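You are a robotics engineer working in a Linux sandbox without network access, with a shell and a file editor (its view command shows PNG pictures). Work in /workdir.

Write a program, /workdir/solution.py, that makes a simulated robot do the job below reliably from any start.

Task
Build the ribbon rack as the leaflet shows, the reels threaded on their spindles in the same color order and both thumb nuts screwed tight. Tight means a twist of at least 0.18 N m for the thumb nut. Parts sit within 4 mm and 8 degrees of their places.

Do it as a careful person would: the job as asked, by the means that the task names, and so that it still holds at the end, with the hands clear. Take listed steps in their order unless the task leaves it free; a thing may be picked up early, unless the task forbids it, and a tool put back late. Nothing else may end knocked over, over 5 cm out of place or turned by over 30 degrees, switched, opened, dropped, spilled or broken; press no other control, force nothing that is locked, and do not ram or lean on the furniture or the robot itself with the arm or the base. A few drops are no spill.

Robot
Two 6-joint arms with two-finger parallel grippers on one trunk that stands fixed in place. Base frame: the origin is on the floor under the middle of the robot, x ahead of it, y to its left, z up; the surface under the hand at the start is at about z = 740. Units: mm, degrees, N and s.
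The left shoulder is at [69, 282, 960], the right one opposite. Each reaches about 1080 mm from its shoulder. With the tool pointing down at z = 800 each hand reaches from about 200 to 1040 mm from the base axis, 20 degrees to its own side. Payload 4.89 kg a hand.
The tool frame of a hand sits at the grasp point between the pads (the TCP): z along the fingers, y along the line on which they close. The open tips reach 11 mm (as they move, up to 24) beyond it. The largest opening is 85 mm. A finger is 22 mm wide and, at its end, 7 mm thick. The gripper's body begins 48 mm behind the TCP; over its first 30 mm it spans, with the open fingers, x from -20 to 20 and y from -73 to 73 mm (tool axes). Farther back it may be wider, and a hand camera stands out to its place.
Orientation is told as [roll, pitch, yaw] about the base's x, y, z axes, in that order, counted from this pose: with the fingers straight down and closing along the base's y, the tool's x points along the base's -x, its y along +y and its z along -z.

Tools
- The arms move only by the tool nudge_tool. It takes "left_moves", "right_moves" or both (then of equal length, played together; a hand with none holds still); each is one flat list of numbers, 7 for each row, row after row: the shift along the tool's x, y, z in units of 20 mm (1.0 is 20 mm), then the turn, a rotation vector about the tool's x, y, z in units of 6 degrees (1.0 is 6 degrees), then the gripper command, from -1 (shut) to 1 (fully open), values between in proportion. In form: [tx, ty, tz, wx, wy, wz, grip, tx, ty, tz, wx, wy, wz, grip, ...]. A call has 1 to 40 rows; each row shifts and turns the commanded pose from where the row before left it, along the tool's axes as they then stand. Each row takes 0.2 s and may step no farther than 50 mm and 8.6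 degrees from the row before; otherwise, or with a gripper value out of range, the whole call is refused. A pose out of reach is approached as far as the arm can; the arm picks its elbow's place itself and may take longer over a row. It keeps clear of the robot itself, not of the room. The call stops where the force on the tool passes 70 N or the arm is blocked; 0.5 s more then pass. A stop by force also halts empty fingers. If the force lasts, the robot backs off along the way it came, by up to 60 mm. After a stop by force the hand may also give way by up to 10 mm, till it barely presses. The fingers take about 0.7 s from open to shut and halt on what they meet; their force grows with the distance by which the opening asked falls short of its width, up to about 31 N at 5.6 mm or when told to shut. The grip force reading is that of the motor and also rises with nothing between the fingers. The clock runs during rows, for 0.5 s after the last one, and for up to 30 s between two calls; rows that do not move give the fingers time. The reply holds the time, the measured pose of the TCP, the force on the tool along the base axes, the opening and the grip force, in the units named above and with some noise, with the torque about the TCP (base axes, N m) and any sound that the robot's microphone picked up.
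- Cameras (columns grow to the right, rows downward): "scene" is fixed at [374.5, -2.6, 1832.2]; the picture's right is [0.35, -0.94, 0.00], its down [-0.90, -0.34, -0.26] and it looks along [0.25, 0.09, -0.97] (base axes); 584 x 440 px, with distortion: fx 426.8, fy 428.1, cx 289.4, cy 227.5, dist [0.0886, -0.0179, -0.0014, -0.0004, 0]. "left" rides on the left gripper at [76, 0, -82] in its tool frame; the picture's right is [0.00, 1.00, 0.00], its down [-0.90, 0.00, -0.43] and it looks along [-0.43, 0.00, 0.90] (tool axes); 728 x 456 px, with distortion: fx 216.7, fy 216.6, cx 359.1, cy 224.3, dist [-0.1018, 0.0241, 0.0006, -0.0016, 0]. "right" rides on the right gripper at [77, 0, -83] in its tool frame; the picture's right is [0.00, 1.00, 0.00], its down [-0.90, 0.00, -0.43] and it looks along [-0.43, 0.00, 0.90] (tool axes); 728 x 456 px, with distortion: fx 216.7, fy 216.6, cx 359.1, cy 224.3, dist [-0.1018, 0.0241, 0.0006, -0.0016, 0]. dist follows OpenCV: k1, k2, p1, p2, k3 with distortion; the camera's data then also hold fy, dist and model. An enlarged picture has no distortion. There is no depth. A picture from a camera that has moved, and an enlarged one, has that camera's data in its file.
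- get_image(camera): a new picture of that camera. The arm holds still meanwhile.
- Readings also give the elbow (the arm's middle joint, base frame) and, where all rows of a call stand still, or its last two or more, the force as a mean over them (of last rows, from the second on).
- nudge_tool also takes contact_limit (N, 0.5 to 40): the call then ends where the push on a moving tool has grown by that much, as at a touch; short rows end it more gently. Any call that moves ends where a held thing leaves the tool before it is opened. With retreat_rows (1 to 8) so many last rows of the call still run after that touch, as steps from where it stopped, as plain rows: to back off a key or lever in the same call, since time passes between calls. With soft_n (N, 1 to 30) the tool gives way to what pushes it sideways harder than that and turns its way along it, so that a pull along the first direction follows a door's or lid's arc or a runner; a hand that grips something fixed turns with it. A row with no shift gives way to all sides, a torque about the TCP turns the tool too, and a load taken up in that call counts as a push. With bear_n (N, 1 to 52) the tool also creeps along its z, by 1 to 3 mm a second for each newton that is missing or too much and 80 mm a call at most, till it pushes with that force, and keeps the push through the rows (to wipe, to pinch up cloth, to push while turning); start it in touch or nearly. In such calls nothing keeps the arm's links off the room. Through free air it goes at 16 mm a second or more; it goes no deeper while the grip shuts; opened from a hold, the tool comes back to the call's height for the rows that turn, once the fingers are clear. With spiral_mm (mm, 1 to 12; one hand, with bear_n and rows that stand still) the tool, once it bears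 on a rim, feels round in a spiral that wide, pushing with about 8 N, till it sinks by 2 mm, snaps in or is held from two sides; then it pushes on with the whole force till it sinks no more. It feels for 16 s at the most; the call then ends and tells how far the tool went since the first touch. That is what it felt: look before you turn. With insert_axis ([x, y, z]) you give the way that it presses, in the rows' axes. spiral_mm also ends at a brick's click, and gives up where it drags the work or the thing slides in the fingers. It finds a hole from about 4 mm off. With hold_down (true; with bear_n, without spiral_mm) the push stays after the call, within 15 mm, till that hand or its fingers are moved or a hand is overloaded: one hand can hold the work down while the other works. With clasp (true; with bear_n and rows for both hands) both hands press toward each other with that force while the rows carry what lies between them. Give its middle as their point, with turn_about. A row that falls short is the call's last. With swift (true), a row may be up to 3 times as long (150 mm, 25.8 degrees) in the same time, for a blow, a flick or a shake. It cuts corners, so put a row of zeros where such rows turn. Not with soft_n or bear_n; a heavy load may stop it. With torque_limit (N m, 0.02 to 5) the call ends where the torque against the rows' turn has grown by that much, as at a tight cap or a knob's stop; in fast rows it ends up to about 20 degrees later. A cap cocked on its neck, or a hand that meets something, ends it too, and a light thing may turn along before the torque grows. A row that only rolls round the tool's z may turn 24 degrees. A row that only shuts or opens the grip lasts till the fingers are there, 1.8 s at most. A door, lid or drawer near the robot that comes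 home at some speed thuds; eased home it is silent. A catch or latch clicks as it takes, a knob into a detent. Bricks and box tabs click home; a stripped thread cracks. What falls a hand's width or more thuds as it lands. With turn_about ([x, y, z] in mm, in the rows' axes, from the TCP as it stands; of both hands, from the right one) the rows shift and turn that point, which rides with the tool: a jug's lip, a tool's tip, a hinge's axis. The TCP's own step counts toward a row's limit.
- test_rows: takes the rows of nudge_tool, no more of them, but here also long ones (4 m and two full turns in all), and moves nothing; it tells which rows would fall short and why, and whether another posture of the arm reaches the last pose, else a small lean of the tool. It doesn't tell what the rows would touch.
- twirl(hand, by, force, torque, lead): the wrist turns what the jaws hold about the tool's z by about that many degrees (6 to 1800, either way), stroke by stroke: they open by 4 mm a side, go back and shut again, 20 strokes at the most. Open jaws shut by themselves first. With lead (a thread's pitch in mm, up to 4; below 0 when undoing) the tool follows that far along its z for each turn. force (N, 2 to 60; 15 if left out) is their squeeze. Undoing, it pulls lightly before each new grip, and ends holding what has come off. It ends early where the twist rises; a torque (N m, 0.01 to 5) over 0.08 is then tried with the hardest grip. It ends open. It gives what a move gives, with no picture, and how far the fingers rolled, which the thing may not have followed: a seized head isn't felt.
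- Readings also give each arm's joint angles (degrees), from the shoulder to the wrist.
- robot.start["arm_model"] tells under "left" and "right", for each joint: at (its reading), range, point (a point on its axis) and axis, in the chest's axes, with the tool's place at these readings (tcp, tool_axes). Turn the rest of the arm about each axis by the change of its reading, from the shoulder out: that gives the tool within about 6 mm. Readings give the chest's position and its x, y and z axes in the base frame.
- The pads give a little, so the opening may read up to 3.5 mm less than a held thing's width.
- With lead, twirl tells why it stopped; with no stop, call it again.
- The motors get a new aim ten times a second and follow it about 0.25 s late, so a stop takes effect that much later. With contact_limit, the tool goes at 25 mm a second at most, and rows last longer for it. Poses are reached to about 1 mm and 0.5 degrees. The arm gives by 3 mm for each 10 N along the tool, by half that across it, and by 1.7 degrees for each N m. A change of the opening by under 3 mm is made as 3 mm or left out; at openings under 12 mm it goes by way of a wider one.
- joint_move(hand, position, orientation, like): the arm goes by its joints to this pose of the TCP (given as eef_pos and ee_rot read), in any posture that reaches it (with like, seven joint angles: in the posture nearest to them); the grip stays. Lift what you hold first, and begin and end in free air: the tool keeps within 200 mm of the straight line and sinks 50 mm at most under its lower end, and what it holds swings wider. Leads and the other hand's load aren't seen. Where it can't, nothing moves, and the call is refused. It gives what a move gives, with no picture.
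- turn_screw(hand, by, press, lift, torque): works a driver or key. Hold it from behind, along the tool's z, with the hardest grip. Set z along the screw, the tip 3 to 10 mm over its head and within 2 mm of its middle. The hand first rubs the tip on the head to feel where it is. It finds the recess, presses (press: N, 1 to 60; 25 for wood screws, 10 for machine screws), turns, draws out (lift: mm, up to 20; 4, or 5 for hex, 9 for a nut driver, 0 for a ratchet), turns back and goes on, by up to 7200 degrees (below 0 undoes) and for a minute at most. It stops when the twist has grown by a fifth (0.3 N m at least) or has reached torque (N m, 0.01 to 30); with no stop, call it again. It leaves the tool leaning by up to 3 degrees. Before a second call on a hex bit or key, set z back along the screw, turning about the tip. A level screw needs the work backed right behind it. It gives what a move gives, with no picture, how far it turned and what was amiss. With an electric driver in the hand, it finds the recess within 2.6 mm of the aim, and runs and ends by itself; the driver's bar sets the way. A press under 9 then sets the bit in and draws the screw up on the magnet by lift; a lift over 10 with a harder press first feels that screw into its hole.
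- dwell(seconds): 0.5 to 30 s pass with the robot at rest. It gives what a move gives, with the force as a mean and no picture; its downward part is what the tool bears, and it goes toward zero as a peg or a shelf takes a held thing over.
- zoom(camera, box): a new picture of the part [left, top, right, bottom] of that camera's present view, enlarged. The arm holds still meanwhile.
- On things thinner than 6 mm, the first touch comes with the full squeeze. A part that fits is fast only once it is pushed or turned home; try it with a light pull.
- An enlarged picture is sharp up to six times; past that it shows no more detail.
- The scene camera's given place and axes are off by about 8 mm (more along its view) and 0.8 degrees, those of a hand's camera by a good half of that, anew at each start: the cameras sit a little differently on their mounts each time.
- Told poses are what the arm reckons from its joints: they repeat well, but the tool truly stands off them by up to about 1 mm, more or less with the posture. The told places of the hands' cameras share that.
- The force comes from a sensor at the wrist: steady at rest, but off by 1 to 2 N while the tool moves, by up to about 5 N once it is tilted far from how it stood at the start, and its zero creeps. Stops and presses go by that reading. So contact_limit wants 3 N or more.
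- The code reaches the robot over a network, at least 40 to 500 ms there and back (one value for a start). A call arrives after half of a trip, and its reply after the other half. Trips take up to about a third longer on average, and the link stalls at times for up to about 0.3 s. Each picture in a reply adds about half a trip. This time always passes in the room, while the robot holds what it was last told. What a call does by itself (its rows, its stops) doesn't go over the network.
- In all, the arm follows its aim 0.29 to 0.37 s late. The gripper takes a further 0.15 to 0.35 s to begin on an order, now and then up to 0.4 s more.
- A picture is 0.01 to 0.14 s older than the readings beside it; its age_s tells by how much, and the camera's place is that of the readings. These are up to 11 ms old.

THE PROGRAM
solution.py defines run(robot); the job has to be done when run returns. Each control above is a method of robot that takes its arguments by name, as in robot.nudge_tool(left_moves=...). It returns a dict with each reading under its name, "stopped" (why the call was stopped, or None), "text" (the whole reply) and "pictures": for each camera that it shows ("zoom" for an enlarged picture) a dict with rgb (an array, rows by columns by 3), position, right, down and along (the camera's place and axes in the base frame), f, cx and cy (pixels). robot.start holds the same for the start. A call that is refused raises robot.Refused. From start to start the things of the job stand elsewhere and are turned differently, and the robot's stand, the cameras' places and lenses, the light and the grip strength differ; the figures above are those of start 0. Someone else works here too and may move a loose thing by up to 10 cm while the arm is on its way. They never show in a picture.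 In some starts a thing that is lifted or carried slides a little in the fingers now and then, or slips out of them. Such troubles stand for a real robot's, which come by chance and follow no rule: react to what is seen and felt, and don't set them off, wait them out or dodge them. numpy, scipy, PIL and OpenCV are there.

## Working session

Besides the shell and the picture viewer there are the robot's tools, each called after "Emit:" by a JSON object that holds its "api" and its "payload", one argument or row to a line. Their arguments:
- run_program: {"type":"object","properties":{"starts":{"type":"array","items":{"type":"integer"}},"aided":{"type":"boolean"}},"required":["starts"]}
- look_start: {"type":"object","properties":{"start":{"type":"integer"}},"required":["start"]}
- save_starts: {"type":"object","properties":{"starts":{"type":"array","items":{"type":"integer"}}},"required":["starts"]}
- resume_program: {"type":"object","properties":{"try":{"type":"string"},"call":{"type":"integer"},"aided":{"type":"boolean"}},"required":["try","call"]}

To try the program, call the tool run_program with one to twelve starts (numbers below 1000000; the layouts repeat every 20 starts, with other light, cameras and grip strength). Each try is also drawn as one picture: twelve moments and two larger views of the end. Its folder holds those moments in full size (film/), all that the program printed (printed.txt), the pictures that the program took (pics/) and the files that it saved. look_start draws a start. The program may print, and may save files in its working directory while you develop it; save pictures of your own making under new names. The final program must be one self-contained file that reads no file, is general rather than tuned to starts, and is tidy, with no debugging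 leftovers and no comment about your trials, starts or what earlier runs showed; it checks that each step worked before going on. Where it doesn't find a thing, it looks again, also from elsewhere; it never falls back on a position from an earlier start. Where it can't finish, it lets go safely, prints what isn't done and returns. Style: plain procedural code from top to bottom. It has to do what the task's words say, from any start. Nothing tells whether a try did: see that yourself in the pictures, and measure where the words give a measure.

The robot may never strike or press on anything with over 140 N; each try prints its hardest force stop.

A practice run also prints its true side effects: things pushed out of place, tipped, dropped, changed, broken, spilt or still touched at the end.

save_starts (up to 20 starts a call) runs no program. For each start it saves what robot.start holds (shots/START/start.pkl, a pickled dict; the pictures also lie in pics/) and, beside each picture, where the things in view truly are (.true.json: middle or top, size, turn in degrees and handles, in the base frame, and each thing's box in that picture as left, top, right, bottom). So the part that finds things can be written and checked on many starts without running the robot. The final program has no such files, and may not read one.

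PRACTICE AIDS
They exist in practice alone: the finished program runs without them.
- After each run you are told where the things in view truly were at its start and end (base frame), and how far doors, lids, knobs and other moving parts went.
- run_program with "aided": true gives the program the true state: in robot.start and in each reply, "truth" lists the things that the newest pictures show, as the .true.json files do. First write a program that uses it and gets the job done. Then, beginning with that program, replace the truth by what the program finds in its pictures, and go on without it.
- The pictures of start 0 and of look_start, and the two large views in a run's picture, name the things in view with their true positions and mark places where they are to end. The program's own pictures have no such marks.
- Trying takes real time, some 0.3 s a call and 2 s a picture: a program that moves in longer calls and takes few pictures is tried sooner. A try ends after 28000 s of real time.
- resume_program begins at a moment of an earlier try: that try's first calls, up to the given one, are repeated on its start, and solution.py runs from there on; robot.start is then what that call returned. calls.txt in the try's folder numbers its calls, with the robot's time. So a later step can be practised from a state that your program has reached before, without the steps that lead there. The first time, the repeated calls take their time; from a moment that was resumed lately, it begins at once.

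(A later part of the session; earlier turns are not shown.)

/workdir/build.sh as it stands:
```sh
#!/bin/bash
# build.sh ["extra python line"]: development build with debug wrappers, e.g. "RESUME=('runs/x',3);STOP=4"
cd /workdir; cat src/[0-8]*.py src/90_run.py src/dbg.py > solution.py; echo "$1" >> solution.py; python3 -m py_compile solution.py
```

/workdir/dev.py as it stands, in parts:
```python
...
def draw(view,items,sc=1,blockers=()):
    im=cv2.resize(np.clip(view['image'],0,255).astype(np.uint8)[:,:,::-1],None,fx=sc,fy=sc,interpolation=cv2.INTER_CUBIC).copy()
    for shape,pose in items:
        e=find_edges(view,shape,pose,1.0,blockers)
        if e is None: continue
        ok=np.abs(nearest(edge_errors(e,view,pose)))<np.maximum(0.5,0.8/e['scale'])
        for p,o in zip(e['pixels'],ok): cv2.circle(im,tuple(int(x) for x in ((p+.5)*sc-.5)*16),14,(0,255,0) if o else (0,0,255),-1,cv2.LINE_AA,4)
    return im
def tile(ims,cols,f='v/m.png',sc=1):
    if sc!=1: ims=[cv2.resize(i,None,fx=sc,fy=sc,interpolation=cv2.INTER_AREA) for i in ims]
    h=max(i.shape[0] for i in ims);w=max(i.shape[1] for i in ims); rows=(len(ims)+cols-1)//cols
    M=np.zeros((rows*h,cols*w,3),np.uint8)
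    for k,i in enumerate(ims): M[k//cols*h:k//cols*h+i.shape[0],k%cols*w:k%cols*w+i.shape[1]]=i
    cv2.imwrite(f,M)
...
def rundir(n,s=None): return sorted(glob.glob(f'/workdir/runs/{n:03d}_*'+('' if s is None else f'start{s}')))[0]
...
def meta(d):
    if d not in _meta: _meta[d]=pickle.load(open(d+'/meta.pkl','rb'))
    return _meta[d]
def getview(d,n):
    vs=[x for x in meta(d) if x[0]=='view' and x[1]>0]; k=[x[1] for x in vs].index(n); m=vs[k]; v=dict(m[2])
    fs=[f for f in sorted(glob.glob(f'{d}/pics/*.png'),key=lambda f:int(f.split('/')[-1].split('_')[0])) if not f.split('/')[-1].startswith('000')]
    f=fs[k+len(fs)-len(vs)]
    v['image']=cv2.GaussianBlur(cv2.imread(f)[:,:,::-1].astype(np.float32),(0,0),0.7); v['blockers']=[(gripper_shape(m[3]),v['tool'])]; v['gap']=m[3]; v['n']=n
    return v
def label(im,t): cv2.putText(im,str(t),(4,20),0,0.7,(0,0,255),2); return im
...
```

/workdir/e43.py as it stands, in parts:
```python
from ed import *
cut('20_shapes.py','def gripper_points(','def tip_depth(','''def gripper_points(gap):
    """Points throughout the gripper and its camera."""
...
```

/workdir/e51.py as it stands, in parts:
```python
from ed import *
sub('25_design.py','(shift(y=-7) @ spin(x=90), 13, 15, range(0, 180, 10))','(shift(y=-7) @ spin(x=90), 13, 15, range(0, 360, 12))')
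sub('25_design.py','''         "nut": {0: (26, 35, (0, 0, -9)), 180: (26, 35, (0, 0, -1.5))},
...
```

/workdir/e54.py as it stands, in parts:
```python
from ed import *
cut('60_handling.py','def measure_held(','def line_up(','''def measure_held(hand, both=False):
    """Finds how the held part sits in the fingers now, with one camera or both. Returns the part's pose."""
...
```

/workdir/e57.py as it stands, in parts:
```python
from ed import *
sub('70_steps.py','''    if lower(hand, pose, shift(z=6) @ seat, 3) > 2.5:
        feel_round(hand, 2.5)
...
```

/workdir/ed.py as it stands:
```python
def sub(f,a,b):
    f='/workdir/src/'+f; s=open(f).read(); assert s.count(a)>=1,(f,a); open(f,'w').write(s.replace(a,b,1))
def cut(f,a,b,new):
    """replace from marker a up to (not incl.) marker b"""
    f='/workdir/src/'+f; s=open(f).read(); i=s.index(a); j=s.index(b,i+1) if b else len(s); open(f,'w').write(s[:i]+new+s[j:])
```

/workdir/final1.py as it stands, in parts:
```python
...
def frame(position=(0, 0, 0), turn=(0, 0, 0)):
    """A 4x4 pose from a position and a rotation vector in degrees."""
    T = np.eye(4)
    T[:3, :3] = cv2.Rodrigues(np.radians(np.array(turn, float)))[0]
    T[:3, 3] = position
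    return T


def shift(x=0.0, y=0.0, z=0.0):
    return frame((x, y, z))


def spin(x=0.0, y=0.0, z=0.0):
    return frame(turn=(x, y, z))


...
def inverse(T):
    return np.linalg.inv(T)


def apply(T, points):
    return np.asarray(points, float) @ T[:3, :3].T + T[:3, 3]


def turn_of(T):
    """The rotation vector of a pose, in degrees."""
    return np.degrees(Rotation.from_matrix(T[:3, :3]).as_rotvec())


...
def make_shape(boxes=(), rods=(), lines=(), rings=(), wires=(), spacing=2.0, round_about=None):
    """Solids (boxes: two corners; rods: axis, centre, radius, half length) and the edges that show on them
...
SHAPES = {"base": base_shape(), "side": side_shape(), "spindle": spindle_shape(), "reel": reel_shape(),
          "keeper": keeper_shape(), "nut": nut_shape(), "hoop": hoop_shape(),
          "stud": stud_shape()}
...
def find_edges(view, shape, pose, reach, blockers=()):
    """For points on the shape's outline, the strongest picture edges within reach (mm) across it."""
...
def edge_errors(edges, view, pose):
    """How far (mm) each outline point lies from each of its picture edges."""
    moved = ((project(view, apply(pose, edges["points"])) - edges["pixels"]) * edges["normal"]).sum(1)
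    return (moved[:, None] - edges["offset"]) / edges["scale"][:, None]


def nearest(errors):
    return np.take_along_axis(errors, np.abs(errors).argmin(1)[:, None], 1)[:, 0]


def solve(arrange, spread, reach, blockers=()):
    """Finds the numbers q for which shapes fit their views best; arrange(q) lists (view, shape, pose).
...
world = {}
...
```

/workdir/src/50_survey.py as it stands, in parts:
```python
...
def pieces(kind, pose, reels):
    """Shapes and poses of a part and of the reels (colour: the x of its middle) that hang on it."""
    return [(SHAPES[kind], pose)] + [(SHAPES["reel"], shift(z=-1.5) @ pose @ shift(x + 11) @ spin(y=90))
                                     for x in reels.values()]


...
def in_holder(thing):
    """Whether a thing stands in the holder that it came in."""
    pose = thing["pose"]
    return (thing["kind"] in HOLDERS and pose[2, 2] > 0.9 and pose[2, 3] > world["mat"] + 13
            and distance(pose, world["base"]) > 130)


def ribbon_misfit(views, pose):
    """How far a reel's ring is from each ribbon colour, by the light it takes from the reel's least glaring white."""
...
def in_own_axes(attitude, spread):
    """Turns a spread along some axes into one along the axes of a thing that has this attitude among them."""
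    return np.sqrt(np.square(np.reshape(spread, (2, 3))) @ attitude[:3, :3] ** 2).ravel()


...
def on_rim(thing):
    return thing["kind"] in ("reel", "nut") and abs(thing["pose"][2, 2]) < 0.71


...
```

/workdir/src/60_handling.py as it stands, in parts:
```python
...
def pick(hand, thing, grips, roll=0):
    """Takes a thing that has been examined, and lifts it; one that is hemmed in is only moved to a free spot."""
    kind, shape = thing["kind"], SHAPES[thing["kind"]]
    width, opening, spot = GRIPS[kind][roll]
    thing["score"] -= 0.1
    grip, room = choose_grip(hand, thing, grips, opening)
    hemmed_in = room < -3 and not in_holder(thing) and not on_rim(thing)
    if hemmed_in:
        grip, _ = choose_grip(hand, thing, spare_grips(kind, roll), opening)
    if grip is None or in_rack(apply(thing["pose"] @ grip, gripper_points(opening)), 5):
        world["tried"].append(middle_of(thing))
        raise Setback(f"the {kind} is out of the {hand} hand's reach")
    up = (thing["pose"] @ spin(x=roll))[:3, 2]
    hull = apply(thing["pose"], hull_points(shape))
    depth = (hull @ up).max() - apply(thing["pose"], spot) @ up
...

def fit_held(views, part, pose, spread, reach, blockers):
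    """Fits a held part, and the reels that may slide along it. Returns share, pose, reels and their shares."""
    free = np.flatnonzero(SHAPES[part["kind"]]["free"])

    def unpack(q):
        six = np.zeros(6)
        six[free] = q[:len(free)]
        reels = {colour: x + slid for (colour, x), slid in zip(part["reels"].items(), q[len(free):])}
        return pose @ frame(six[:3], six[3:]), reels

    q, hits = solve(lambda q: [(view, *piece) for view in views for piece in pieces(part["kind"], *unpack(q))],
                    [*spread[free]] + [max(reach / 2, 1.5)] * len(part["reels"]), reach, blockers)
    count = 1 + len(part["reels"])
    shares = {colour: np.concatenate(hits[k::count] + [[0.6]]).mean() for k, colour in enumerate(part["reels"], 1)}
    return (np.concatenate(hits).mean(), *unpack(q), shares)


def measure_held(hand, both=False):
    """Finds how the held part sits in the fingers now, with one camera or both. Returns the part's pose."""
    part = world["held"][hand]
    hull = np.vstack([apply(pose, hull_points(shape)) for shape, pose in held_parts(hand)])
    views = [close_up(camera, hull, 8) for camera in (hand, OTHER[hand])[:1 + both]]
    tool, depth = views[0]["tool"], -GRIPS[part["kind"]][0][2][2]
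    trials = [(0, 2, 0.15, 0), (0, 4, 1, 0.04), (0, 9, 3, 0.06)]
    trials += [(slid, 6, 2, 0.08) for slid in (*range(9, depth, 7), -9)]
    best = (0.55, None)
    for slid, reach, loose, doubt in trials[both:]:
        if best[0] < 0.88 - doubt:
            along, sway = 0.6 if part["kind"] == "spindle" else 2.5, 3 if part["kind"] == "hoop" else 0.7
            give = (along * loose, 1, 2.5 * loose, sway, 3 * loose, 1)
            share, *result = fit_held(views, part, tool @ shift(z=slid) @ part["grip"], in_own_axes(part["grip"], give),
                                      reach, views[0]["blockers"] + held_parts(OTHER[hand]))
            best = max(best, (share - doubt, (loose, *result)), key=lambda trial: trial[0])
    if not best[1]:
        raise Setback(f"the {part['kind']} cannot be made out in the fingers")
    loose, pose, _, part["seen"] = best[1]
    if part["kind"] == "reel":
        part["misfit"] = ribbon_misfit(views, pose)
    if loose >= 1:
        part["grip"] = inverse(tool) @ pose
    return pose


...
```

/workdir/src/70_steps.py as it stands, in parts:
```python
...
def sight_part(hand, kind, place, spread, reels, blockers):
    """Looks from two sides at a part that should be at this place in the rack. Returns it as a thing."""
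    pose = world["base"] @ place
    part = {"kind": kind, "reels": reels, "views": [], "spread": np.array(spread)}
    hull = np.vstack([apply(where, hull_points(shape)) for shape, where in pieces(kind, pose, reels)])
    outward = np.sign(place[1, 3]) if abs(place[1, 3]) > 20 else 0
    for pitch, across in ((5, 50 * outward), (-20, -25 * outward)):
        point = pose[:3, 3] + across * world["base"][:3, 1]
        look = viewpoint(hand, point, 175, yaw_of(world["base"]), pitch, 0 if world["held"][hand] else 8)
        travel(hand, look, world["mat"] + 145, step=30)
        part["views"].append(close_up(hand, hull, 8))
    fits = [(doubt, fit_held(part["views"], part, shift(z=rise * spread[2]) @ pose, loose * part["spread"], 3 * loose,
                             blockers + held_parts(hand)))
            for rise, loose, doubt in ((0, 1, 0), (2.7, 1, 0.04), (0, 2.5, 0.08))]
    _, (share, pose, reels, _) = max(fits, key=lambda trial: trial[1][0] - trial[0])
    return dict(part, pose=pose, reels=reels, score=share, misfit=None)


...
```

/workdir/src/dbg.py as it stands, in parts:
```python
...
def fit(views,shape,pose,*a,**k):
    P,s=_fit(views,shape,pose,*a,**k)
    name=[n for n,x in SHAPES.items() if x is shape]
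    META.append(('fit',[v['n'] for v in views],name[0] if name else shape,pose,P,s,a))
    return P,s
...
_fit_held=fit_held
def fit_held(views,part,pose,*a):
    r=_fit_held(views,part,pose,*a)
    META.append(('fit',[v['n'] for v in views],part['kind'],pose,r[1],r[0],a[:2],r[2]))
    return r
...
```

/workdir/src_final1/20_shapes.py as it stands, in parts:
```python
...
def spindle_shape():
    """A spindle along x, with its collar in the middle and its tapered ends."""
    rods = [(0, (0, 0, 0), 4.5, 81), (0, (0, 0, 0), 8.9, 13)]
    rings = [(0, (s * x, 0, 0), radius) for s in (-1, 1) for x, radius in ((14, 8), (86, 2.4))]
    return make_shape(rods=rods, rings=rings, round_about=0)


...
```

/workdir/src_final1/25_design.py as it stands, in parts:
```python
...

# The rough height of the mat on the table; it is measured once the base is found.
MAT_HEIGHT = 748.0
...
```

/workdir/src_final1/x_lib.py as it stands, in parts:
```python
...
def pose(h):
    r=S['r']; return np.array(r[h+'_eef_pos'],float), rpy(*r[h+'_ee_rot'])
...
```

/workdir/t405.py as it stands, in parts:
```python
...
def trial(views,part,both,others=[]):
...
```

View /workdir/v/m.png

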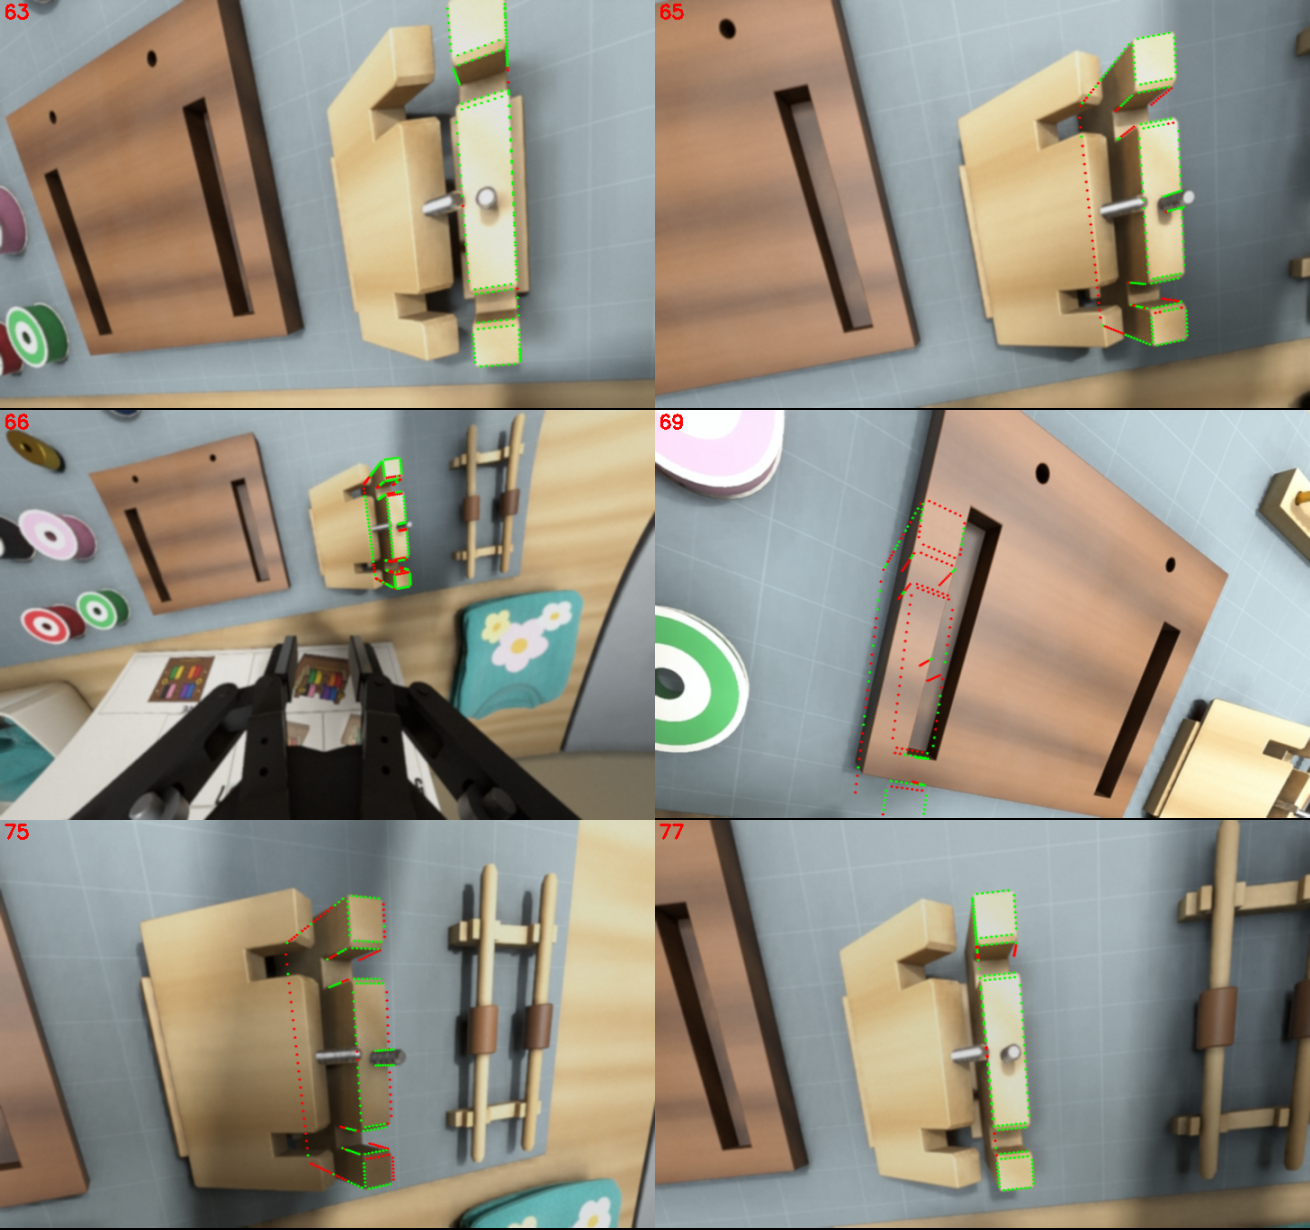

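```bash
cd /workdir && cat > e58.py <<'E'
from ed import *
cut('60_handling.py','def fit_held(','def measure_held(','''def fit_held(views, part, pose, spread, reach, blockers):
    """Fits a held part, and the reels that may slide along it; the other arm may place them a little differently.

    Returns the share that fits, the part's pose in each view, the reels and their shares."""
    free = np.flatnonzero(SHAPES[part["kind"]]["free"])
    foreign = [view["hand"] != views[0]["hand"] for view in views]

    def unpack(q):
        six = np.zeros(6)
        six[free] = q[:len(free)]
        reels = {colour: x + slid for (colour, x), slid in zip(part["reels"].items(), q[len(free):])}
        return [shift(*q[-3:] * other) @ pose @ frame(six[:3], six[3:]) for other in foreign], reels

    def arrange(q):
        poses, reels = unpack(q)
        return [(view, *piece) for view, at in zip(views, poses) for piece in pieces(part["kind"], at, reels)]

    spreads = [*spread[free]] + [max(reach / 2, 1.5)] * len(part["reels"]) + [ARMS_APART] * 3 * any(foreign)
    q, hits = solve(arrange, spreads, reach, blockers)
    count = 1 + len(part["reels"])
    shares = {colour: np.concatenate(hits[k::count] + [[0.6]]).mean() for k, colour in enumerate(part["reels"], 1)}
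    return (np.concatenate(hits).mean(), *unpack(q), shares)


''')
sub('60_handling.py','''    """Finds how the held part sits in the fingers now, with one camera or both. Returns the part's pose."""''',
'''    """Finds how the held part sits in the fingers now, with one camera or both.

    Returns the part's pose; with both cameras, as the other arm reckons it."""''')
sub('60_handling.py','''    loose, pose, _, part["seen"] = best[1]
    if part["kind"] == "reel":
        part["misfit"] = ribbon_misfit(views, pose)
    if loose >= 1:
        part["grip"] = inverse(tool) @ pose
    return pose
''','''    loose, poses, _, part["seen"] = best[1]
    if part["kind"] == "reel":
        part["misfit"] = ribbon_misfit(views, poses[0])
    if loose >= 1:
        part["grip"] = inverse(tool) @ poses[0]
    return poses[-1]
''')
sub('70_steps.py','''    _, (share, pose, reels, _) = max(fits, key=lambda trial: trial[1][0] - trial[0])
    return dict(part, pose=pose, reels=reels, score=share, misfit=None)''','''    _, (share, poses, reels, _) = max(fits, key=lambda trial: trial[1][0] - trial[0])
    return dict(part, pose=poses[0], reels=reels, score=share, misfit=None)''')
sub('25_design.py','''# The rough height of the mat''','''# How far apart the two arms may reckon one and the same place.
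ARMS_APART = 1.0

# The rough height of the mat''')
sub('60_handling.py','''    hemmed_in = room < -3 and not in_holder(thing) and not on_rim(thing)''','''    hemmed_in = room < -3 and not on_rim(thing) and (bool(world["blocked"]) or not in_holder(thing))''')
sub('dbg.py',"part['kind'],pose,r[1],r[0]","part['kind'],pose,r[1][0],r[0]")
E
cat ed.py; python3 e58.py; sed -n '/^def fit_held/,/^def line_up/p' src/60_handling.py | head -5; nproc
cat > t62.py <<'E'
from dev import *
import sys,re
from multiprocessing import Pool
old={}; exec(compile(''.join(open(f).read() for f in sorted(glob.glob('/workdir/src_bak_1225_0430/[0-8]*.py'))),'old','exec'),old)
def meas(fh,views,part,tool,grip):
    best=(0.3,None)
    for slid,reach,loose,doubt in [(0,4,1,0.04),(0,9,3,0.06),(9,6,2,0.08),(-9,6,2,0.08)]:
        if best[0]<0.88-doubt:
            give=(0.6*loose,1,2.5*loose,0.7,3*loose,1)
            share,*r=fh(views,part,tool@shift(z=slid)@grip,in_own_axes(grip,give),reach,views[0]['blockers'])
            best=max(best,(share-doubt,(share,*r)),key=lambda t:t[0])
    return best[1]
def job(d):
    global ARMS_APART
    out=[]; seen=set()
    M=meta(d); hand={x[1]:x[2]['hand'] for x in M if x[0]=='view'}
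    for x in M:
        if x[0]=='fit' and x[2]=='spindle' and len(x)>7 and len(x[1])==2 and hand[x[1][0]]!=hand[x[1][1]] and tuple(x[1]) not in seen:
            seen.add(tuple(x[1])); views=[getview(d,n) for n in x[1]]; tool=views[0]['tool']; grip=inverse(tool)@x[3]
            part={'kind':'spindle','reels':{c:np.sign(v)*(28 if abs(v)<41 else 52) if abs(abs(v)-25)>1.5 and abs(abs(v)-47)>1.5 else v for c,v in x[7].items()}}
            part['reels']=dict(x[7])
            a=meas(old['fit_held'],views,part,tool,grip); row=[d.split('/')[-1],x[1][0],len(part['reels']),a[0]]
            e=np.sign(apply(inverse(a[1]),views[1]['pose'][:3,3])[0])*86
            for s in (0.5,1.0):
                ARMS_APART=s; b=meas(fit_held,views,part,tool,grip)
                row+=[b[0],(b[1][1]-b[1][0])[:3,3],np.hypot(*(apply(inverse(a[1]),apply(b[1][1],(e,0,0)))[1:])),turn_of(spin(y=180)@inverse(tool)@b[1][0])[1]-turn_of(spin(y=180)@inverse(tool)@a[1])[1]]
            out.append(row)
    return out
if __name__=='__main__':
    ds=[d for p in sys.argv[1:] for d in sorted(glob.glob(f'/workdir/runs/{p}'))]
    R=sum(Pool(4).map(job,ds,1),[]); pickle.dump(R,open('t62.pkl','wb'))
    A=np.array([[r[3],r[4],r[8],r[6],r[10]] for r in R]); print(len(A),'mean',A.mean(0),'p5',np.percentile(A,5,0),'p95',np.percentile(A,95,0))
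    for r in R:
        if min(r[3],r[4],r[8])<0.8 or r[10]>1.2: print(r[0],r[1],r[2],'old %.2f'%r[3],'| %.2f'%r[4],r[5],'tip %.1f tilt %.1f'%tuple(r[6:8]),'| %.2f'%r[8],r[9],'tip %.1f tilt %.1f'%tuple(r[10:12]))
E
time python3 t62.py 059_start239 059_start416 059_start424 059_start418 058_start413 058_start419 058_start417 059_start425
```

```text
def sub(f,a,b):
    f='/workdir/src/'+f; s=open(f).read(); assert s.count(a)>=1,(f,a); open(f,'w').write(s.replace(a,b,1))
def cut(f,a,b,new):
    """replace from marker a up to (not incl.) marker b"""
    f='/workdir/src/'+f; s=open(f).read(); i=s.index(a); j=s.index(b,i+1) if b else len(s); open(f,'w').write(s[:i]+new+s[j:])
def fit_held(views, part, pose, spread, reach, blockers):
    """Fits a held part, and the reels that may slide along it; the other arm may place them a little differently.

    Returns the share that fits, the part's pose in each view, the reels and their shares."""
    free = np.flatnonzero(SHAPES[part["kind"]]["free"])
2
173 mean [0.89 0.92 0.92 0.42 0.42] p5 [0.78 0.79 0.79 0.05 0.05] p95 [0.96 0.97 0.97 1.46 1.46]
059_start239 129 0 old 0.80 | 0.86 [ 0.21  0.05 -1.41] tip 2.0 tilt -2.4 | 0.86 [ 0.21  0.05 -1.41] tip 2.0 tilt -2.4
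059_start239 132 0 old 0.79 | 0.80 [ 0.24  0.03 -0.54] tip 0.1 tilt -0.4 | 0.80 [ 0.24  0.03 -0.54] tip 0.1 tilt -0.4
059_start239 143 0 old 0.79 | 0.79 [ 0.04  0.06 -0.23] tip 0.1 tilt -0.1 | 0.79 [ 0.04  0.06 -0.23] tip 0.1 tilt -0.1
059_start239 168 0 old 0.79 | 0.81 [-0.11  0.06  0.11] tip 0.2 tilt 0.1 | 0.81 [-0.11  0.06  0.11] tip 0.2 tilt 0.1
059_start239 179 0 old 0.79 | 0.81 [ 0.06  0.04 -0.33] tip 0.0 tilt -0.2 | 0.81 [ 0.06  0.04 -0.33] tip 0.0 tilt -0.2
059_start239 209 0 old 0.78 | 0.79 [ 0.22  0.08 -0.44] tip 0.4 tilt -0.3 | 0.79 [ 0.22  0.08 -0.44] tip 0.4 tilt -0.3
059_start239 220 0 old 0.79 | 0.84 [-1.3  -0.15 -0.95] tip 1.5 tilt -1.0 | 0.84 [-1.3  -0.15 -0.95] tip 1.5 tilt -1.0
059_start239 248 0 old 0.78 | 0.78 [ 0.07  0.06 -0.22] tip 0.1 tilt -0.1 | 0.78 [ 0.07  0.06 -0.22] tip 0.1 tilt -0.1
059_start239 259 0 old 0.80 | 0.80 [-1.17 -0.19 -0.74] tip 1.4 tilt -0.6 | 0.80 [-1.17 -0.19 -0.74] tip 1.4 tilt -0.6
059_start239 264 0 old 0.76 | 0.78 [-0.22 -0.04 -0.37] tip 0.2 tilt -0.2 | 0.78 [-0.22 -0.04 -0.37] tip 0.2 tilt -0.2
059_start239 267 0 old 0.77 | 0.79 [-0.11  0.04 -0.2 ] tip 0.2 tilt -0.0 | 0.79 [-0.11  0.04 -0.2 ] tip 0.2 tilt -0.0
059_start239 292 0 old 0.80 | 0.79 [-0.   0.1 -0.2] tip 0.1 tilt -0.0 | 0.79 [-0.   0.1 -0.2] tip 0.1 tilt -0.0
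059_start239 306 0 old 0.77 | 0.79 [ 0.07  0.17 -0.59] tip 0.2 tilt -0.5 | 0.79 [ 0.07  0.17 -0.59] tip 0.2 tilt -0.5
059_start239 332 0 old 0.77 | 0.79 [-0.11  0.14 -0.5 ] tip 0.2 tilt -0.3 | 0.79 [-0.11  0.14 -0.5 ] tip 0.2 tilt -0.3
059_start239 337 0 old 0.76 | 0.77 [ 0.   -0.   -0.06] tip 0.0 tilt -0.0 | 0.77 [ 0.   -0.   -0.06] tip 0.0 tilt -0.0
059_start239 340 0 old 0.77 | 0.77 [-0.07  0.07 -0.36] tip 0.1 tilt -0.2 | 0.77 [-0.07  0.07 -0.36] tip 0.1 tilt -0.2
059_start416 181 2 old 0.93 | 0.91 [-1.1   0.71 -0.29] tip 1.7 tilt -0.0 | 0.91 [-1.1   0.71 -0.29] tip 1.7 tilt -0.0
059_start416 349 2 old 0.88 | 0.95 [-1.63  0.78 -0.01] tip 2.4 tilt 0.4 | 0.95 [-1.63  0.78 -0.01] tip 2.4 tilt 0.4
059_start424 182 2 old 0.85 | 0.93 [-1.37  0.29 -0.53] tip 1.2 tilt 0.1 | 0.93 [-1.37  0.29 -0.53] tip 1.2 tilt 0.1
059_start424 185 2 old 0.86 | 0.94 [-1.22  0.29 -0.25] tip 1.2 tilt 0.2 | 0.94 [-1.22  0.29 -0.25] tip 1.2 tilt 0.2
059_start424 194 3 old 0.80 | 0.96 [-1.66 -0.22 -0.09] tip 0.2 tilt 0.1 | 0.96 [-1.66 -0.22 -0.09] tip 0.2 tilt 0.1
059_start418 115 0 old 0.79 | 0.89 [ 0.77 -0.26  0.28] tip 1.0 tilt -0.4 | 0.89 [ 0.77 -0.26  0.28] tip 1.0 tilt -0.4
058_start413 150 1 old 0.91 | 0.92 [-0.2   0.77 -1.33] tip 1.6 tilt -2.1 | 0.92 [-0.2   0.77 -1.33] tip 1.6 tilt -2.1
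058_start413 314 1 old 0.92 | 0.86 [-0.38 -0.19  0.11] tip 2.5 tilt -3.2 | 0.86 [-0.38 -0.19  0.11] tip 2.5 tilt -3.2
058_start413 330 1 old 0.93 | 0.87 [-0.2  -0.27 -1.03] tip 2.2 tilt -2.7 | 0.87 [-0.2  -0.27 -1.03] tip 2.2 tilt -2.7
058_start419 128 0 old 0.88 | 0.91 [-1.95 -0.23 -0.35] tip 1.8 tilt -0.4 | 0.91 [-1.95 -0.23 -0.35] tip 1.8 tilt -0.4
058_start419 191 2 old 0.77 | 0.93 [-1.77  0.27 -0.29] tip 1.5 tilt 0.3 | 0.93 [-1.77  0.27 -0.29] tip 1.5 tilt 0.3
058_start419 200 3 old 0.75 | 0.95 [-1.57  0.56  0.31] tip 1.1 tilt 0.3 | 0.95 [-1.57  0.56  0.31] tip 1.1 tilt 0.3
058_start419 347 2 old 0.79 | 0.95 [-1.77  0.67  0.37] tip 2.4 tilt 0.5 | 0.95 [-1.77  0.67  0.37] tip 2.4 tilt 0.5
real	0m51.691s
user	1m40.899s
sys	0m0.537s
```

```bash
cd /workdir && cat > t63.py <<'E'
from dev import *
import dev
d=rundir(59,239)
ims=[]
x0=[x for x in meta(d) if x[0]=='fit' and x[1]==[126,127]][0]
grip=inverse(getview(d,126)['tool'])@x0[3]
for ns in ([126,127],[132,133]):
    views=[getview(d,n) for n in ns]; tool=views[0]['tool']; part={'kind':'spindle','reels':{}}
    for s in (0.01,1,2):
        dev.ARMS_APART=s
        for reach,loose in ((4,1),(9,3)):
            give=(0.6*loose,1,2.5*loose,0.7,3*loose,1)
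            sh,P,_,_=fit_held(views,part,tool@grip,in_own_axes(grip,give),reach,views[0]['blockers'])
            T=spin(y=180)@inverse(tool)@P[0]
            print(ns,s,reach,round(sh,2),np.r_[T[:3,3],turn_of(T)],(P[1]-P[0])[:3,3])
            if s>0.5 and reach==4: ims.append(label(draw(views[1],[(SHAPES['spindle'],P[1])],blockers=views[0]['blockers']),f'{s} {reach} {sh:.2f}'))
tile(ims,2,sc=0.9)
E
python3 t63.py; sed -n 53,124p src/30_vision.py
```

```text
[126, 127] 0.01 4 0.79 [  0.06   0.66 -11.92  -0.     1.92   0.79] [-0.  0. -0.]
[126, 127] 0.01 9 0.78 [  0.05   0.69 -11.97  -0.     2.35   0.82] [ 0.  0. -0.]
[126, 127] 1 4 0.86 [  0.04   0.63 -11.41  -0.     1.32   0.76] [ 0.1  -0.05 -1.26]
[126, 127] 1 9 0.79 [  0.12   0.63 -11.32  -0.     2.32   0.8 ] [ 0.2   0.13 -0.69]
[126, 127] 2 4 0.91 [ -0.02   0.51 -11.28  -0.     0.83   0.57] [-1.57 -1.26 -1.46]
[126, 127] 2 9 0.91 [ -0.03   0.48 -11.24  -0.     0.85   0.52] [-1.53 -1.13 -1.48]
[132, 133] 0.01 4 0.74 [  0.15   0.51 -11.59  -0.     2.62   0.68] [ 0.  0. -0.]
[132, 133] 0.01 9 0.76 [  0.08   0.49 -11.94  -0.     2.48   0.65] [ 0.  0. -0.]
[132, 133] 1 4 0.9 [  0.08   0.48 -11.44  -0.     1.14   0.63] [-1.6  -0.29 -1.06]
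[132, 133] 1 9 0.89 [  0.08   0.49 -11.4   -0.     1.05   0.63] [-1.62 -0.28 -1.08]
[132, 133] 2 4 0.92 [  0.03   0.5  -11.29  -0.     0.96   0.59] [-1.65 -1.48 -1.37]
[132, 133] 2 9 0.9 [  0.02   0.5  -11.24  -0.     1.04   0.61] [-1.67 -1.17 -1.35]
def outline(shape, eye, spacing):
    """Points and directions along the edges that the shape shows to the eye, in the shape's frame."""
    lines = list(shape["lines"])
    for a, b, radius in shape["wires"]:
        along = unit(b - a)
        toward = eye - a - along * (along @ (eye - a))
        cosine = radius / max(np.linalg.norm(toward), 1.05 * radius)
        for side in (-1, 1):
            flank = radius * (cosine * unit(toward) + side * np.sqrt(1 - cosine ** 2) * np.cross(along, unit(toward)))
            lines.append((a + flank, b + flank))
    points, directions = [], []
    for a, b in lines:
        count = max(2, int(3 * np.linalg.norm(b - a) ** 0.6 / spacing))
        points.append(a + np.outer((np.arange(count) + 1) / (count + 1), b - a))
        directions.append(np.tile(unit(b - a), (count, 1)))
    for axis, centre, radius in shape["rings"]:
        angle = np.linspace(0, 2 * np.pi, max(16, int(2 * np.pi * radius / spacing)), endpoint=False)
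        u, v = np.eye(3)[(axis + 1) % 3], np.eye(3)[(axis + 2) % 3]
        points.append(centre + radius * (np.outer(np.cos(angle), u) + np.outer(np.sin(angle), v)))
        directions.append(np.outer(-np.sin(angle), u) + np.outer(np.cos(angle), v))
    points, directions = np.vstack(points), np.vstack(directions)
    seen = ~hidden(shape, points, eye, -0.15)
    return points[seen], directions[seen]


def behind(view, points, blockers, grow):
    """Which base-frame points the camera's own gripper or the blockers (shape, pose) hide."""
    result = np.zeros(len(points), bool)
    for shape, pose in list(blockers) + view["blockers"]:
        back = inverse(pose)
        result |= hidden(shape, apply(back, points), apply(back, view["pose"][:3, 3]), grow)
    return result


def find_edges(view, shape, pose, reach, blockers=()):
    """For points on the shape's outline, the strongest picture edges within reach (mm) across it."""
    eye = apply(inverse(pose), view["pose"][:3, 3])
    points, directions = outline(shape, eye, shape["spacing"])
    pixels = project(view, apply(pose, points))
    tangent = project(view, apply(pose, points + 0.1 * directions)) - pixels
    scale = view["f"] / np.maximum(apply(inverse(view["pose"]) @ pose, points)[:, 2], 1.0)
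    usable = in_picture(view, pixels, 3) & (np.linalg.norm(tangent, axis=1) > 0.025 * scale) & (scale < 40)
    usable &= ~behind(view, apply(pose, points), blockers, 0.8)
    if not usable.any():
        return None
    points, pixels, tangent, scale = points[usable], pixels[usable], unit(tangent[usable]), scale[usable]
    normal = tangent[:, ::-1] * [1, -1]
    span = np.ceil(reach * np.median(scale)) + 2
    steps = np.arange(-span, span + 0.1, 0.5)
    across = pixels[:, None] + steps[:, None] * normal[:, None]
    profile = sum(sample(view, across + k * tangent[:, None]) for k in (-1.2, 0, 1.2)) / 3
    slope = np.linalg.norm(profile[:, 2:] - profile[:, :-2], axis=2)
    slope /= 0.4 + profile[:, 1:-1].max(2) / 160
    before, middle, after = slope[:, :-2], slope[:, 1:-1], slope[:, 2:]
    peak = np.where((middle > before) & (middle >= after) & (middle > 3.5), middle, 0)
    offset = steps[2:-2] + 0.25 * (after - before) / np.maximum(2 * middle - before - after, 1e-6)
    best = np.argsort(-peak, axis=1)[:, :4]
    peak, offset = np.take_along_axis(peak, best, 1), np.take_along_axis(offset, best, 1)
    offset[peak <= 0.2 * peak[:, :1]] = 1e4
    return {"points": points, "pixels": pixels, "normal": normal, "offset": offset, "scale": scale,
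            "washed out": profile[:, np.abs(steps) <= 1].min(axis=(1, 2)) > WASHED_OUT}


def edge_errors(edges, view, pose):
    """How far (mm) each outline point lies from each of its picture edges."""
    moved = ((project(view, apply(pose, edges["points"])) - edges["pixels"]) * edges["normal"]).sum(1)
    return (moved[:, None] - edges["offset"]) / edges["scale"][:, None]


def nearest(errors):
    return np.take_along_axis(errors, np.abs(errors).argmin(1)[:, None], 1)[:, 0]
```

View /workdir/v/m.png

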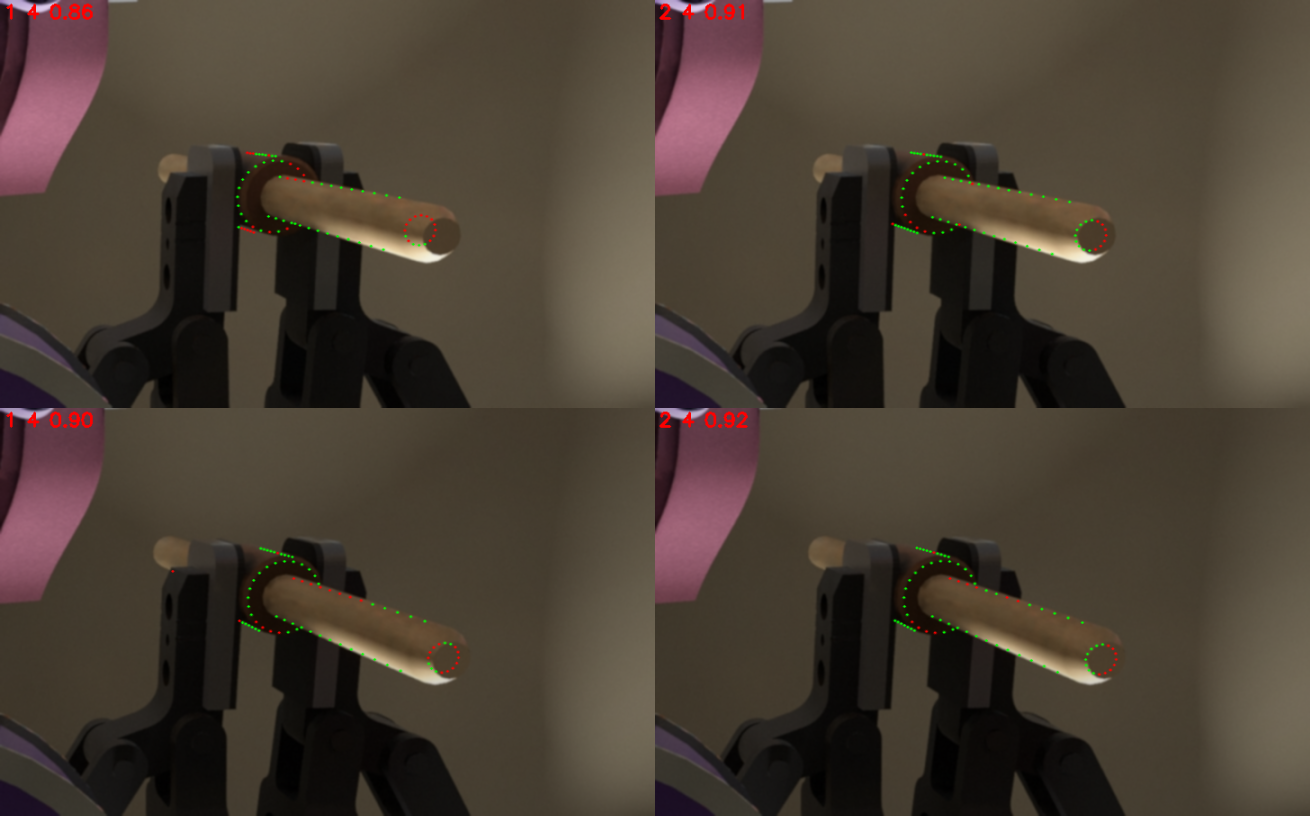

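```bash
cd /workdir && cat > t64.py <<'E'
from dev import *
import dev
from multiprocessing import Pool
def job(d):
    M=meta(d); hand={x[1]:x[2]['hand'] for x in M if x[0]=='view'}; out=[]; seen=set()
    for x in M:
        if x[0]=='fit' and x[2]=='spindle' and len(x)>7 and len(x[1])==2 and hand[x[1][0]]!=hand[x[1][1]] and tuple(x[1]) not in seen and len(x[7])in(0,2) and len(seen)<3:
            seen.add(tuple(x[1])); views=[getview(d,n) for n in x[1]]; tool=views[0]['tool']; grip=inverse(tool)@x[4]
            dev.ARMS_APART=2; part={'kind':'spindle','reels':dict(x[7])}
            sh,P,_,_=fit_held(views,part,tool@grip,in_own_axes(grip,(0.6,1,2.5,0.7,3,1)),4,views[0]['blockers'])
            e=np.sign(apply(inverse(P[1]),views[1]['pose'][:3,3])[0])
            if any(np.sign(v)==e for v in x[7].values()) or sh<0.85: continue
            # radial edge profile round the tip ring & the collar ring
            r=[]
            for xx,rad in ((86,2.4),(14,8)):
                best=(0,)
                for rr in np.arange(rad-0.6,rad+1.1,0.1):
                    shp=make_shape(rings=[(0,(e*xx,0,0),rr)],round_about=0,spacing=0.4 if rad<3 else 1)
                    Q,s=fit([views[1]],shp,P[1],(0,0.7,0.7,0,0,0),1.2,[] if rad<3 else [(make_shape(rods=[(0,(0,0,0),4.5,86)]),P[1])])
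                    ed=find_edges(views[1],shp,Q,1.0)
                    sc=np.exp(-(nearest(edge_errors(ed,views[1],Q))/0.2)**2).mean()
                    best=max(best,(sc,rr,*(inverse(P[1])@Q)[1:3,3]))
                r+=list(best)
            out.append(r+list((P[1]-P[0])[:3,3])+[e])
    return out
if __name__=='__main__':
    R=np.array(sum(Pool(2).map(job,sorted(glob.glob('/workdir/runs/058*')),1),[])); print(R); print(np.median(R,0))
E
time python3 t64.py
```

```text
[[ 0.97  2.9   0.25  0.39  0.71  8.9   0.47 -0.23 -0.81 -0.07 -1.91  1.  ]
 [ 0.93  2.9   0.61  0.01  0.72  9.    0.33 -0.02  0.24 -0.7  -1.18  1.  ]
 [ 0.96  2.9  -0.28 -0.45  0.67  8.9   0.29 -0.15 -0.42 -0.24 -0.34  1.  ]
 [ 0.25  2.9   0.37 -0.35  0.47  8.6  -1.16  0.48 -0.47 -0.31 -0.39  1.  ]
 [ 0.76  2.9  -0.29 -0.52  0.74  9.    0.25 -0.16  0.35  0.04  0.    1.  ]
 [ 0.77  2.9  -0.13 -0.62  0.64  8.9   0.36 -0.17  1.09 -0.25  0.2   1.  ]
 [ 0.95  2.9  -0.88  0.27  0.57  8.8  -0.79 -0.26 -0.54 -1.71 -0.33  1.  ]
 [ 0.95  2.9  -0.31 -0.49  0.68  8.9   0.39 -0.16 -0.87  0.09 -0.49  1.  ]
 [ 0.93  3.   -0.   -0.57  0.69  9.    0.29 -0.09 -0.22 -0.19 -0.62  1.  ]
 [ 0.95  2.9   0.42 -0.25  0.67  8.9   0.43 -0.12 -0.58 -1.03 -0.48  1.  ]
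 [ 0.96  2.9  -0.3  -0.34  0.72  8.9   0.22 -0.1  -0.07 -0.26  0.15  1.  ]
 [ 0.96  2.9  -0.45 -0.22  0.7   8.9   0.24 -0.1  -0.7  -0.1   0.    1.  ]
 [ 0.97  2.9   0.5   0.23  0.67  8.9   0.43 -0.08 -0.82 -0.68 -0.14  1.  ]]
[ 0.95  2.9  -0.13 -0.34  0.68  8.9   0.29 -0.12 -0.47 -0.25 -0.34  1.  ]
real	0m6.543s
user	0m11.991s
sys	0m0.322s
```

```bash
cd /workdir && cat > t65.py <<'E'
from dev import *
import dev
from multiprocessing import Pool
V={'A':((14,8),(86,2.4)),'B':((14,8),(86,2.9)),'C':((13,8.9),(86,2.9)),'D':((14,8.9),(86,2.9)),'E':((13.5,8.8),(86,2.9)),'F':((14,8.9),(85.5,2.9))}
def shp(v):
    return make_shape(rods=[(0,(0,0,0),4.5,81),(0,(0,0,0),8.9,13)],rings=[(0,(s*x,0,0),r) for s in(-1,1) for x,r in v],round_about=0)
def job(d):
    M=meta(d); hand={x[1]:x[2]['hand'] for x in M if x[0]=='view'}; out=[]; seen=set(); lying=[]
    for x in M:
        if x[0]=='fit' and x[2]=='spindle' and len(x)>7 and len(x[1])==2 and hand[x[1][0]]!=hand[x[1][1]] and tuple(x[1]) not in seen and len(x[7])==0:
            seen.add(tuple(x[1])); views=[getview(d,n) for n in x[1]]; tool=views[0]['tool']; grip=inverse(tool)@x[3]
            dev.ARMS_APART=2; part={'kind':'spindle','reels':{}}; row=[]
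            for k,v in V.items():
                SHAPES['spindle']=shp(v)
                sh,P,_,_=fit_held(views,part,tool@grip,in_own_axes(grip,(0.6,1,2.5,0.7,3,1)),4,views[0]['blockers'])
                tight=[np.exp(-(nearest(edge_errors(find_edges(w,SHAPES['spindle'],p,1.0,views[0]['blockers']),w,p))/0.3)**2).mean() for w,p in zip(views,P)]
                row.append([sh,*tight,*(P[1]-P[0])[:3,3],np.linalg.norm((P[1]-P[0])[:3,3])])
            out.append(row)
    return out
if __name__=='__main__':
    R=np.array(sum(Pool(2).map(job,sorted(glob.glob('/workdir/runs/058*')+glob.glob('/workdir/runs/059*4??')),1),[])); print(len(R)); print(dict(zip(V,R.mean(0)))); print(R.std(0))
E
time python3 t65.py | sed "s/), /\n/g"
```

```text
45
{'A': array([ 0.91,  0.69,  0.53, -0.38, -0.38, -0.46,  1.16]
'B': array([ 0.93,  0.67,  0.61, -0.52, -0.34, -0.33,  1.22]
'C': array([ 0.97,  0.68,  0.68, -0.52, -0.78, -0.41,  1.39]
'D': array([ 0.93,  0.63,  0.68, -0.45, -1.12, -0.87,  2.06]
'E': array([ 0.93,  0.64,  0.67, -0.53, -1.21, -1.07,  1.99]
'F': array([ 0.92,  0.64,  0.65, -0.69, -1.31, -1.46,  2.5 ])}
[[0.02 0.04 0.05 0.76 0.42 0.6  0.5 ]
 [0.03 0.06 0.04 0.82 0.43 0.63 0.49]
 [0.03 0.04 0.06 0.75 0.45 0.63 0.54]
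 [0.02 0.08 0.07 0.85 0.54 1.17 0.58]
 [0.02 0.06 0.06 0.85 0.45 0.63 0.52]
 [0.03 0.06 0.07 0.86 0.68 1.04 0.61]]
real	0m15.711s
user	0m30.157s
sys	0m0.398s
```

```bash
cd /workdir && python3 - <<'E'
from ed import *
sub('20_shapes.py','for x, radius in ((14, 8), (86, 2.4))]','for x, radius in ((13, 8.9), (86, 2.9))]')
sub('25_design.py','ARMS_APART = 1.0','ARMS_APART = 1.7')
E
sed -i 's/    global ARMS_APART/    import dev/; s/ARMS_APART=s; b=/dev.ARMS_APART=s; b=/; s/for s in (0.5,1.0)/for s in (1.2,2.0)/; s/Pool(4)/Pool(2)/; s/<0.8 or r\[10\]>1.2/<0.75 or min(r[4],r[8])<0.88 or r[10]>2.2/' t62.py; time python3 t62.py 059_start239 059_start41? 059_start42? 058_start413 058_start419 058_start417 057_start405
```

```text
270 mean [0.9  0.95 0.95 0.62 0.65] p5 [0.79 0.9  0.89 0.09 0.08] p95 [0.96 0.98 0.98 2.78 2.97]
059_start239 129 0 old 0.80 | 0.93 [-1.29 -0.28 -0.98] tip 2.8 tilt -2.5 | 0.92 [-1.29 -0.36 -1.07] tip 2.9 tilt -2.5
059_start239 132 0 old 0.79 | 0.91 [-1.53 -0.16 -0.97] tip 3.0 tilt -2.7 | 0.90 [-1.54 -0.66 -1.13] tip 3.1 tilt -2.9
059_start239 143 0 old 0.79 | 0.89 [-0.87 -0.11 -0.97] tip 2.7 tilt -2.7 | 0.88 [-1.57 -0.46 -1.26] tip 3.0 tilt -2.8
059_start239 168 0 old 0.79 | 0.87 [-0.75 -0.07 -0.67] tip 2.5 tilt -2.5 | 0.89 [-1.37 -0.75 -0.92] tip 2.9 tilt -2.8
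059_start239 179 0 old 0.79 | 0.90 [-1.59 -0.12 -1.06] tip 3.1 tilt -2.9 | 0.92 [-1.3  -0.22 -1.2 ] tip 3.1 tilt -3.0
059_start239 182 0 old 0.80 | 0.91 [-1.   -0.01 -1.13] tip 2.8 tilt -2.8 | 0.91 [-1.65 -0.76 -1.32] tip 3.2 tilt -3.0
059_start239 209 0 old 0.78 | 0.87 [-1.54 -0.2  -1.07] tip 3.1 tilt -2.8 | 0.88 [-1.57 -0.22 -1.19] tip 3.2 tilt -2.8
059_start239 220 0 old 0.79 | 0.91 [-0.63 -0.09 -1.1 ] tip 3.1 tilt -3.0 | 0.92 [-0.69 -0.09 -1.28] tip 3.2 tilt -3.2
059_start239 245 0 old 0.80 | 0.89 [-1.38 -0.22 -1.18] tip 2.9 tilt -2.8 | 0.88 [-1.4  -0.45 -1.3 ] tip 2.8 tilt -2.8
059_start239 248 0 old 0.78 | 0.90 [-1.63 -0.34 -1.34] tip 3.1 tilt -3.0 | 0.91 [-1.18 -0.16 -1.48] tip 3.0 tilt -3.1
059_start239 259 0 old 0.80 | 0.91 [-1.22 -0.15 -1.06] tip 3.0 tilt -2.9 | 0.91 [-1.25 -0.37 -1.16] tip 3.1 tilt -2.9
059_start239 264 0 old 0.76 | 0.83 [-0.99 -0.1  -0.74] tip 2.7 tilt -2.4 | 0.88 [-1.9  -0.32 -1.29] tip 3.1 tilt -2.8
059_start239 267 0 old 0.77 | 0.91 [-0.67  0.06 -1.15] tip 2.8 tilt -2.9 | 0.92 [-1.36 -0.48 -1.08] tip 3.1 tilt -2.9
059_start239 292 0 old 0.80 | 0.92 [-1.39 -0.24 -1.04] tip 3.0 tilt -2.8 | 0.92 [-1.41 -0.54 -1.17] tip 3.0 tilt -2.9
059_start239 303 0 old 0.81 | 0.89 [-0.72  0.05 -1.09] tip 2.7 tilt -2.8 | 0.92 [-1.35 -0.43 -1.21] tip 3.0 tilt -2.9
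059_start239 306 0 old 0.77 | 0.89 [-1.18 -0.19 -1.23] tip 3.5 tilt -3.3 | 0.89 [-1.16 -0.76 -1.51] tip 3.6 tilt -3.6
059_start239 332 0 old 0.77 | 0.91 [-1.13 -0.07 -1.44] tip 3.0 tilt -3.2 | 0.92 [-1.08 -0.36 -1.68] tip 2.9 tilt -3.3
059_start239 337 0 old 0.76 | 0.92 [-1.05 -0.02 -1.26] tip 3.0 tilt -3.1 | 0.91 [-1.04  0.16 -1.37] tip 3.0 tilt -3.1
059_start239 340 0 old 0.77 | 0.92 [-0.89  0.01 -1.31] tip 3.0 tilt -3.1 | 0.92 [-1.59 -0.55 -1.18] tip 3.3 tilt -3.0
059_start416 349 2 old 0.88 | 0.96 [-1.53  1.06 -0.27] tip 2.1 tilt 0.2 | 0.96 [-1.48  1.46 -0.34] tip 2.3 tilt 0.2
058_start413 150 1 old 0.91 | 0.95 [-0.04  0.6  -1.64] tip 2.1 tilt -2.8 | 0.88 [-1.28  0.16  0.02] tip 2.0 tilt -2.5
058_start413 214 2 old 0.88 | 0.96 [-0.17  0.82 -1.79] tip 0.7 tilt 0.2 | 0.88 [-0.21 -0.36 -0.01] tip 0.1 tilt 0.1
058_start413 314 1 old 0.92 | 0.95 [-0.22  0.75 -1.8 ] tip 2.0 tilt -2.5 | 0.86 [-0.35  0.28  0.65] tip 2.1 tilt -2.7
058_start413 330 1 old 0.93 | 0.87 [ 0.28 -0.08  0.77] tip 2.2 tilt -2.9 | 0.86 [0.31 0.01 0.8 ] tip 2.2 tilt -2.9
058_start413 342 2 old 0.91 | 0.97 [-0.24  0.57 -1.51] tip 0.5 tilt -0.5 | 0.88 [-0.07  0.23  0.94] tip 0.6 tilt -0.6
058_start419 347 2 old 0.79 | 0.95 [-1.71  0.88  0.08] tip 2.2 tilt 0.3 | 0.95 [-1.82  1.45  0.09] tip 2.4 tilt 0.3
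057_start405 216 4 old 0.90 | 0.92 [0.17 0.6  1.31] tip 0.3 tilt 0.0 | 0.87 [-0.29 -0.27  0.54] tip 0.4 tilt 0.1
057_start405 239 4 old 0.87 | 0.87 [-1.06  0.77  1.04] tip 0.6 tilt 1.1 | 0.91 [-1.21  1.11  1.26] tip 0.5 tilt 0.9
real	1m14.868s
user	2m25.962s
sys	0m0.751s
```

```bash
cd /workdir && python3 - <<'E'
from ed import *
sub('25_design.py','ARMS_APART = 1.7','ARMS_APART = 1.5')
sub('60_handling.py','if best[0] < 0.88 - doubt:\n            along','if best[0] < (0.94 if both else 0.88) - doubt:\n            along')
E
./build.sh "MAXSET=14;LIMIT=400;STOP=3;RESUME=('runs/059_start428',1,51,('side',776,151))"; sed -n 50,53p runs/059_start428/calls.txt
```

```text
50 163.2 s nudge_tool
51 165.2 s nudge_tool
52 166.3 s nudge_tool
53 168.0 s nudge_tool
```

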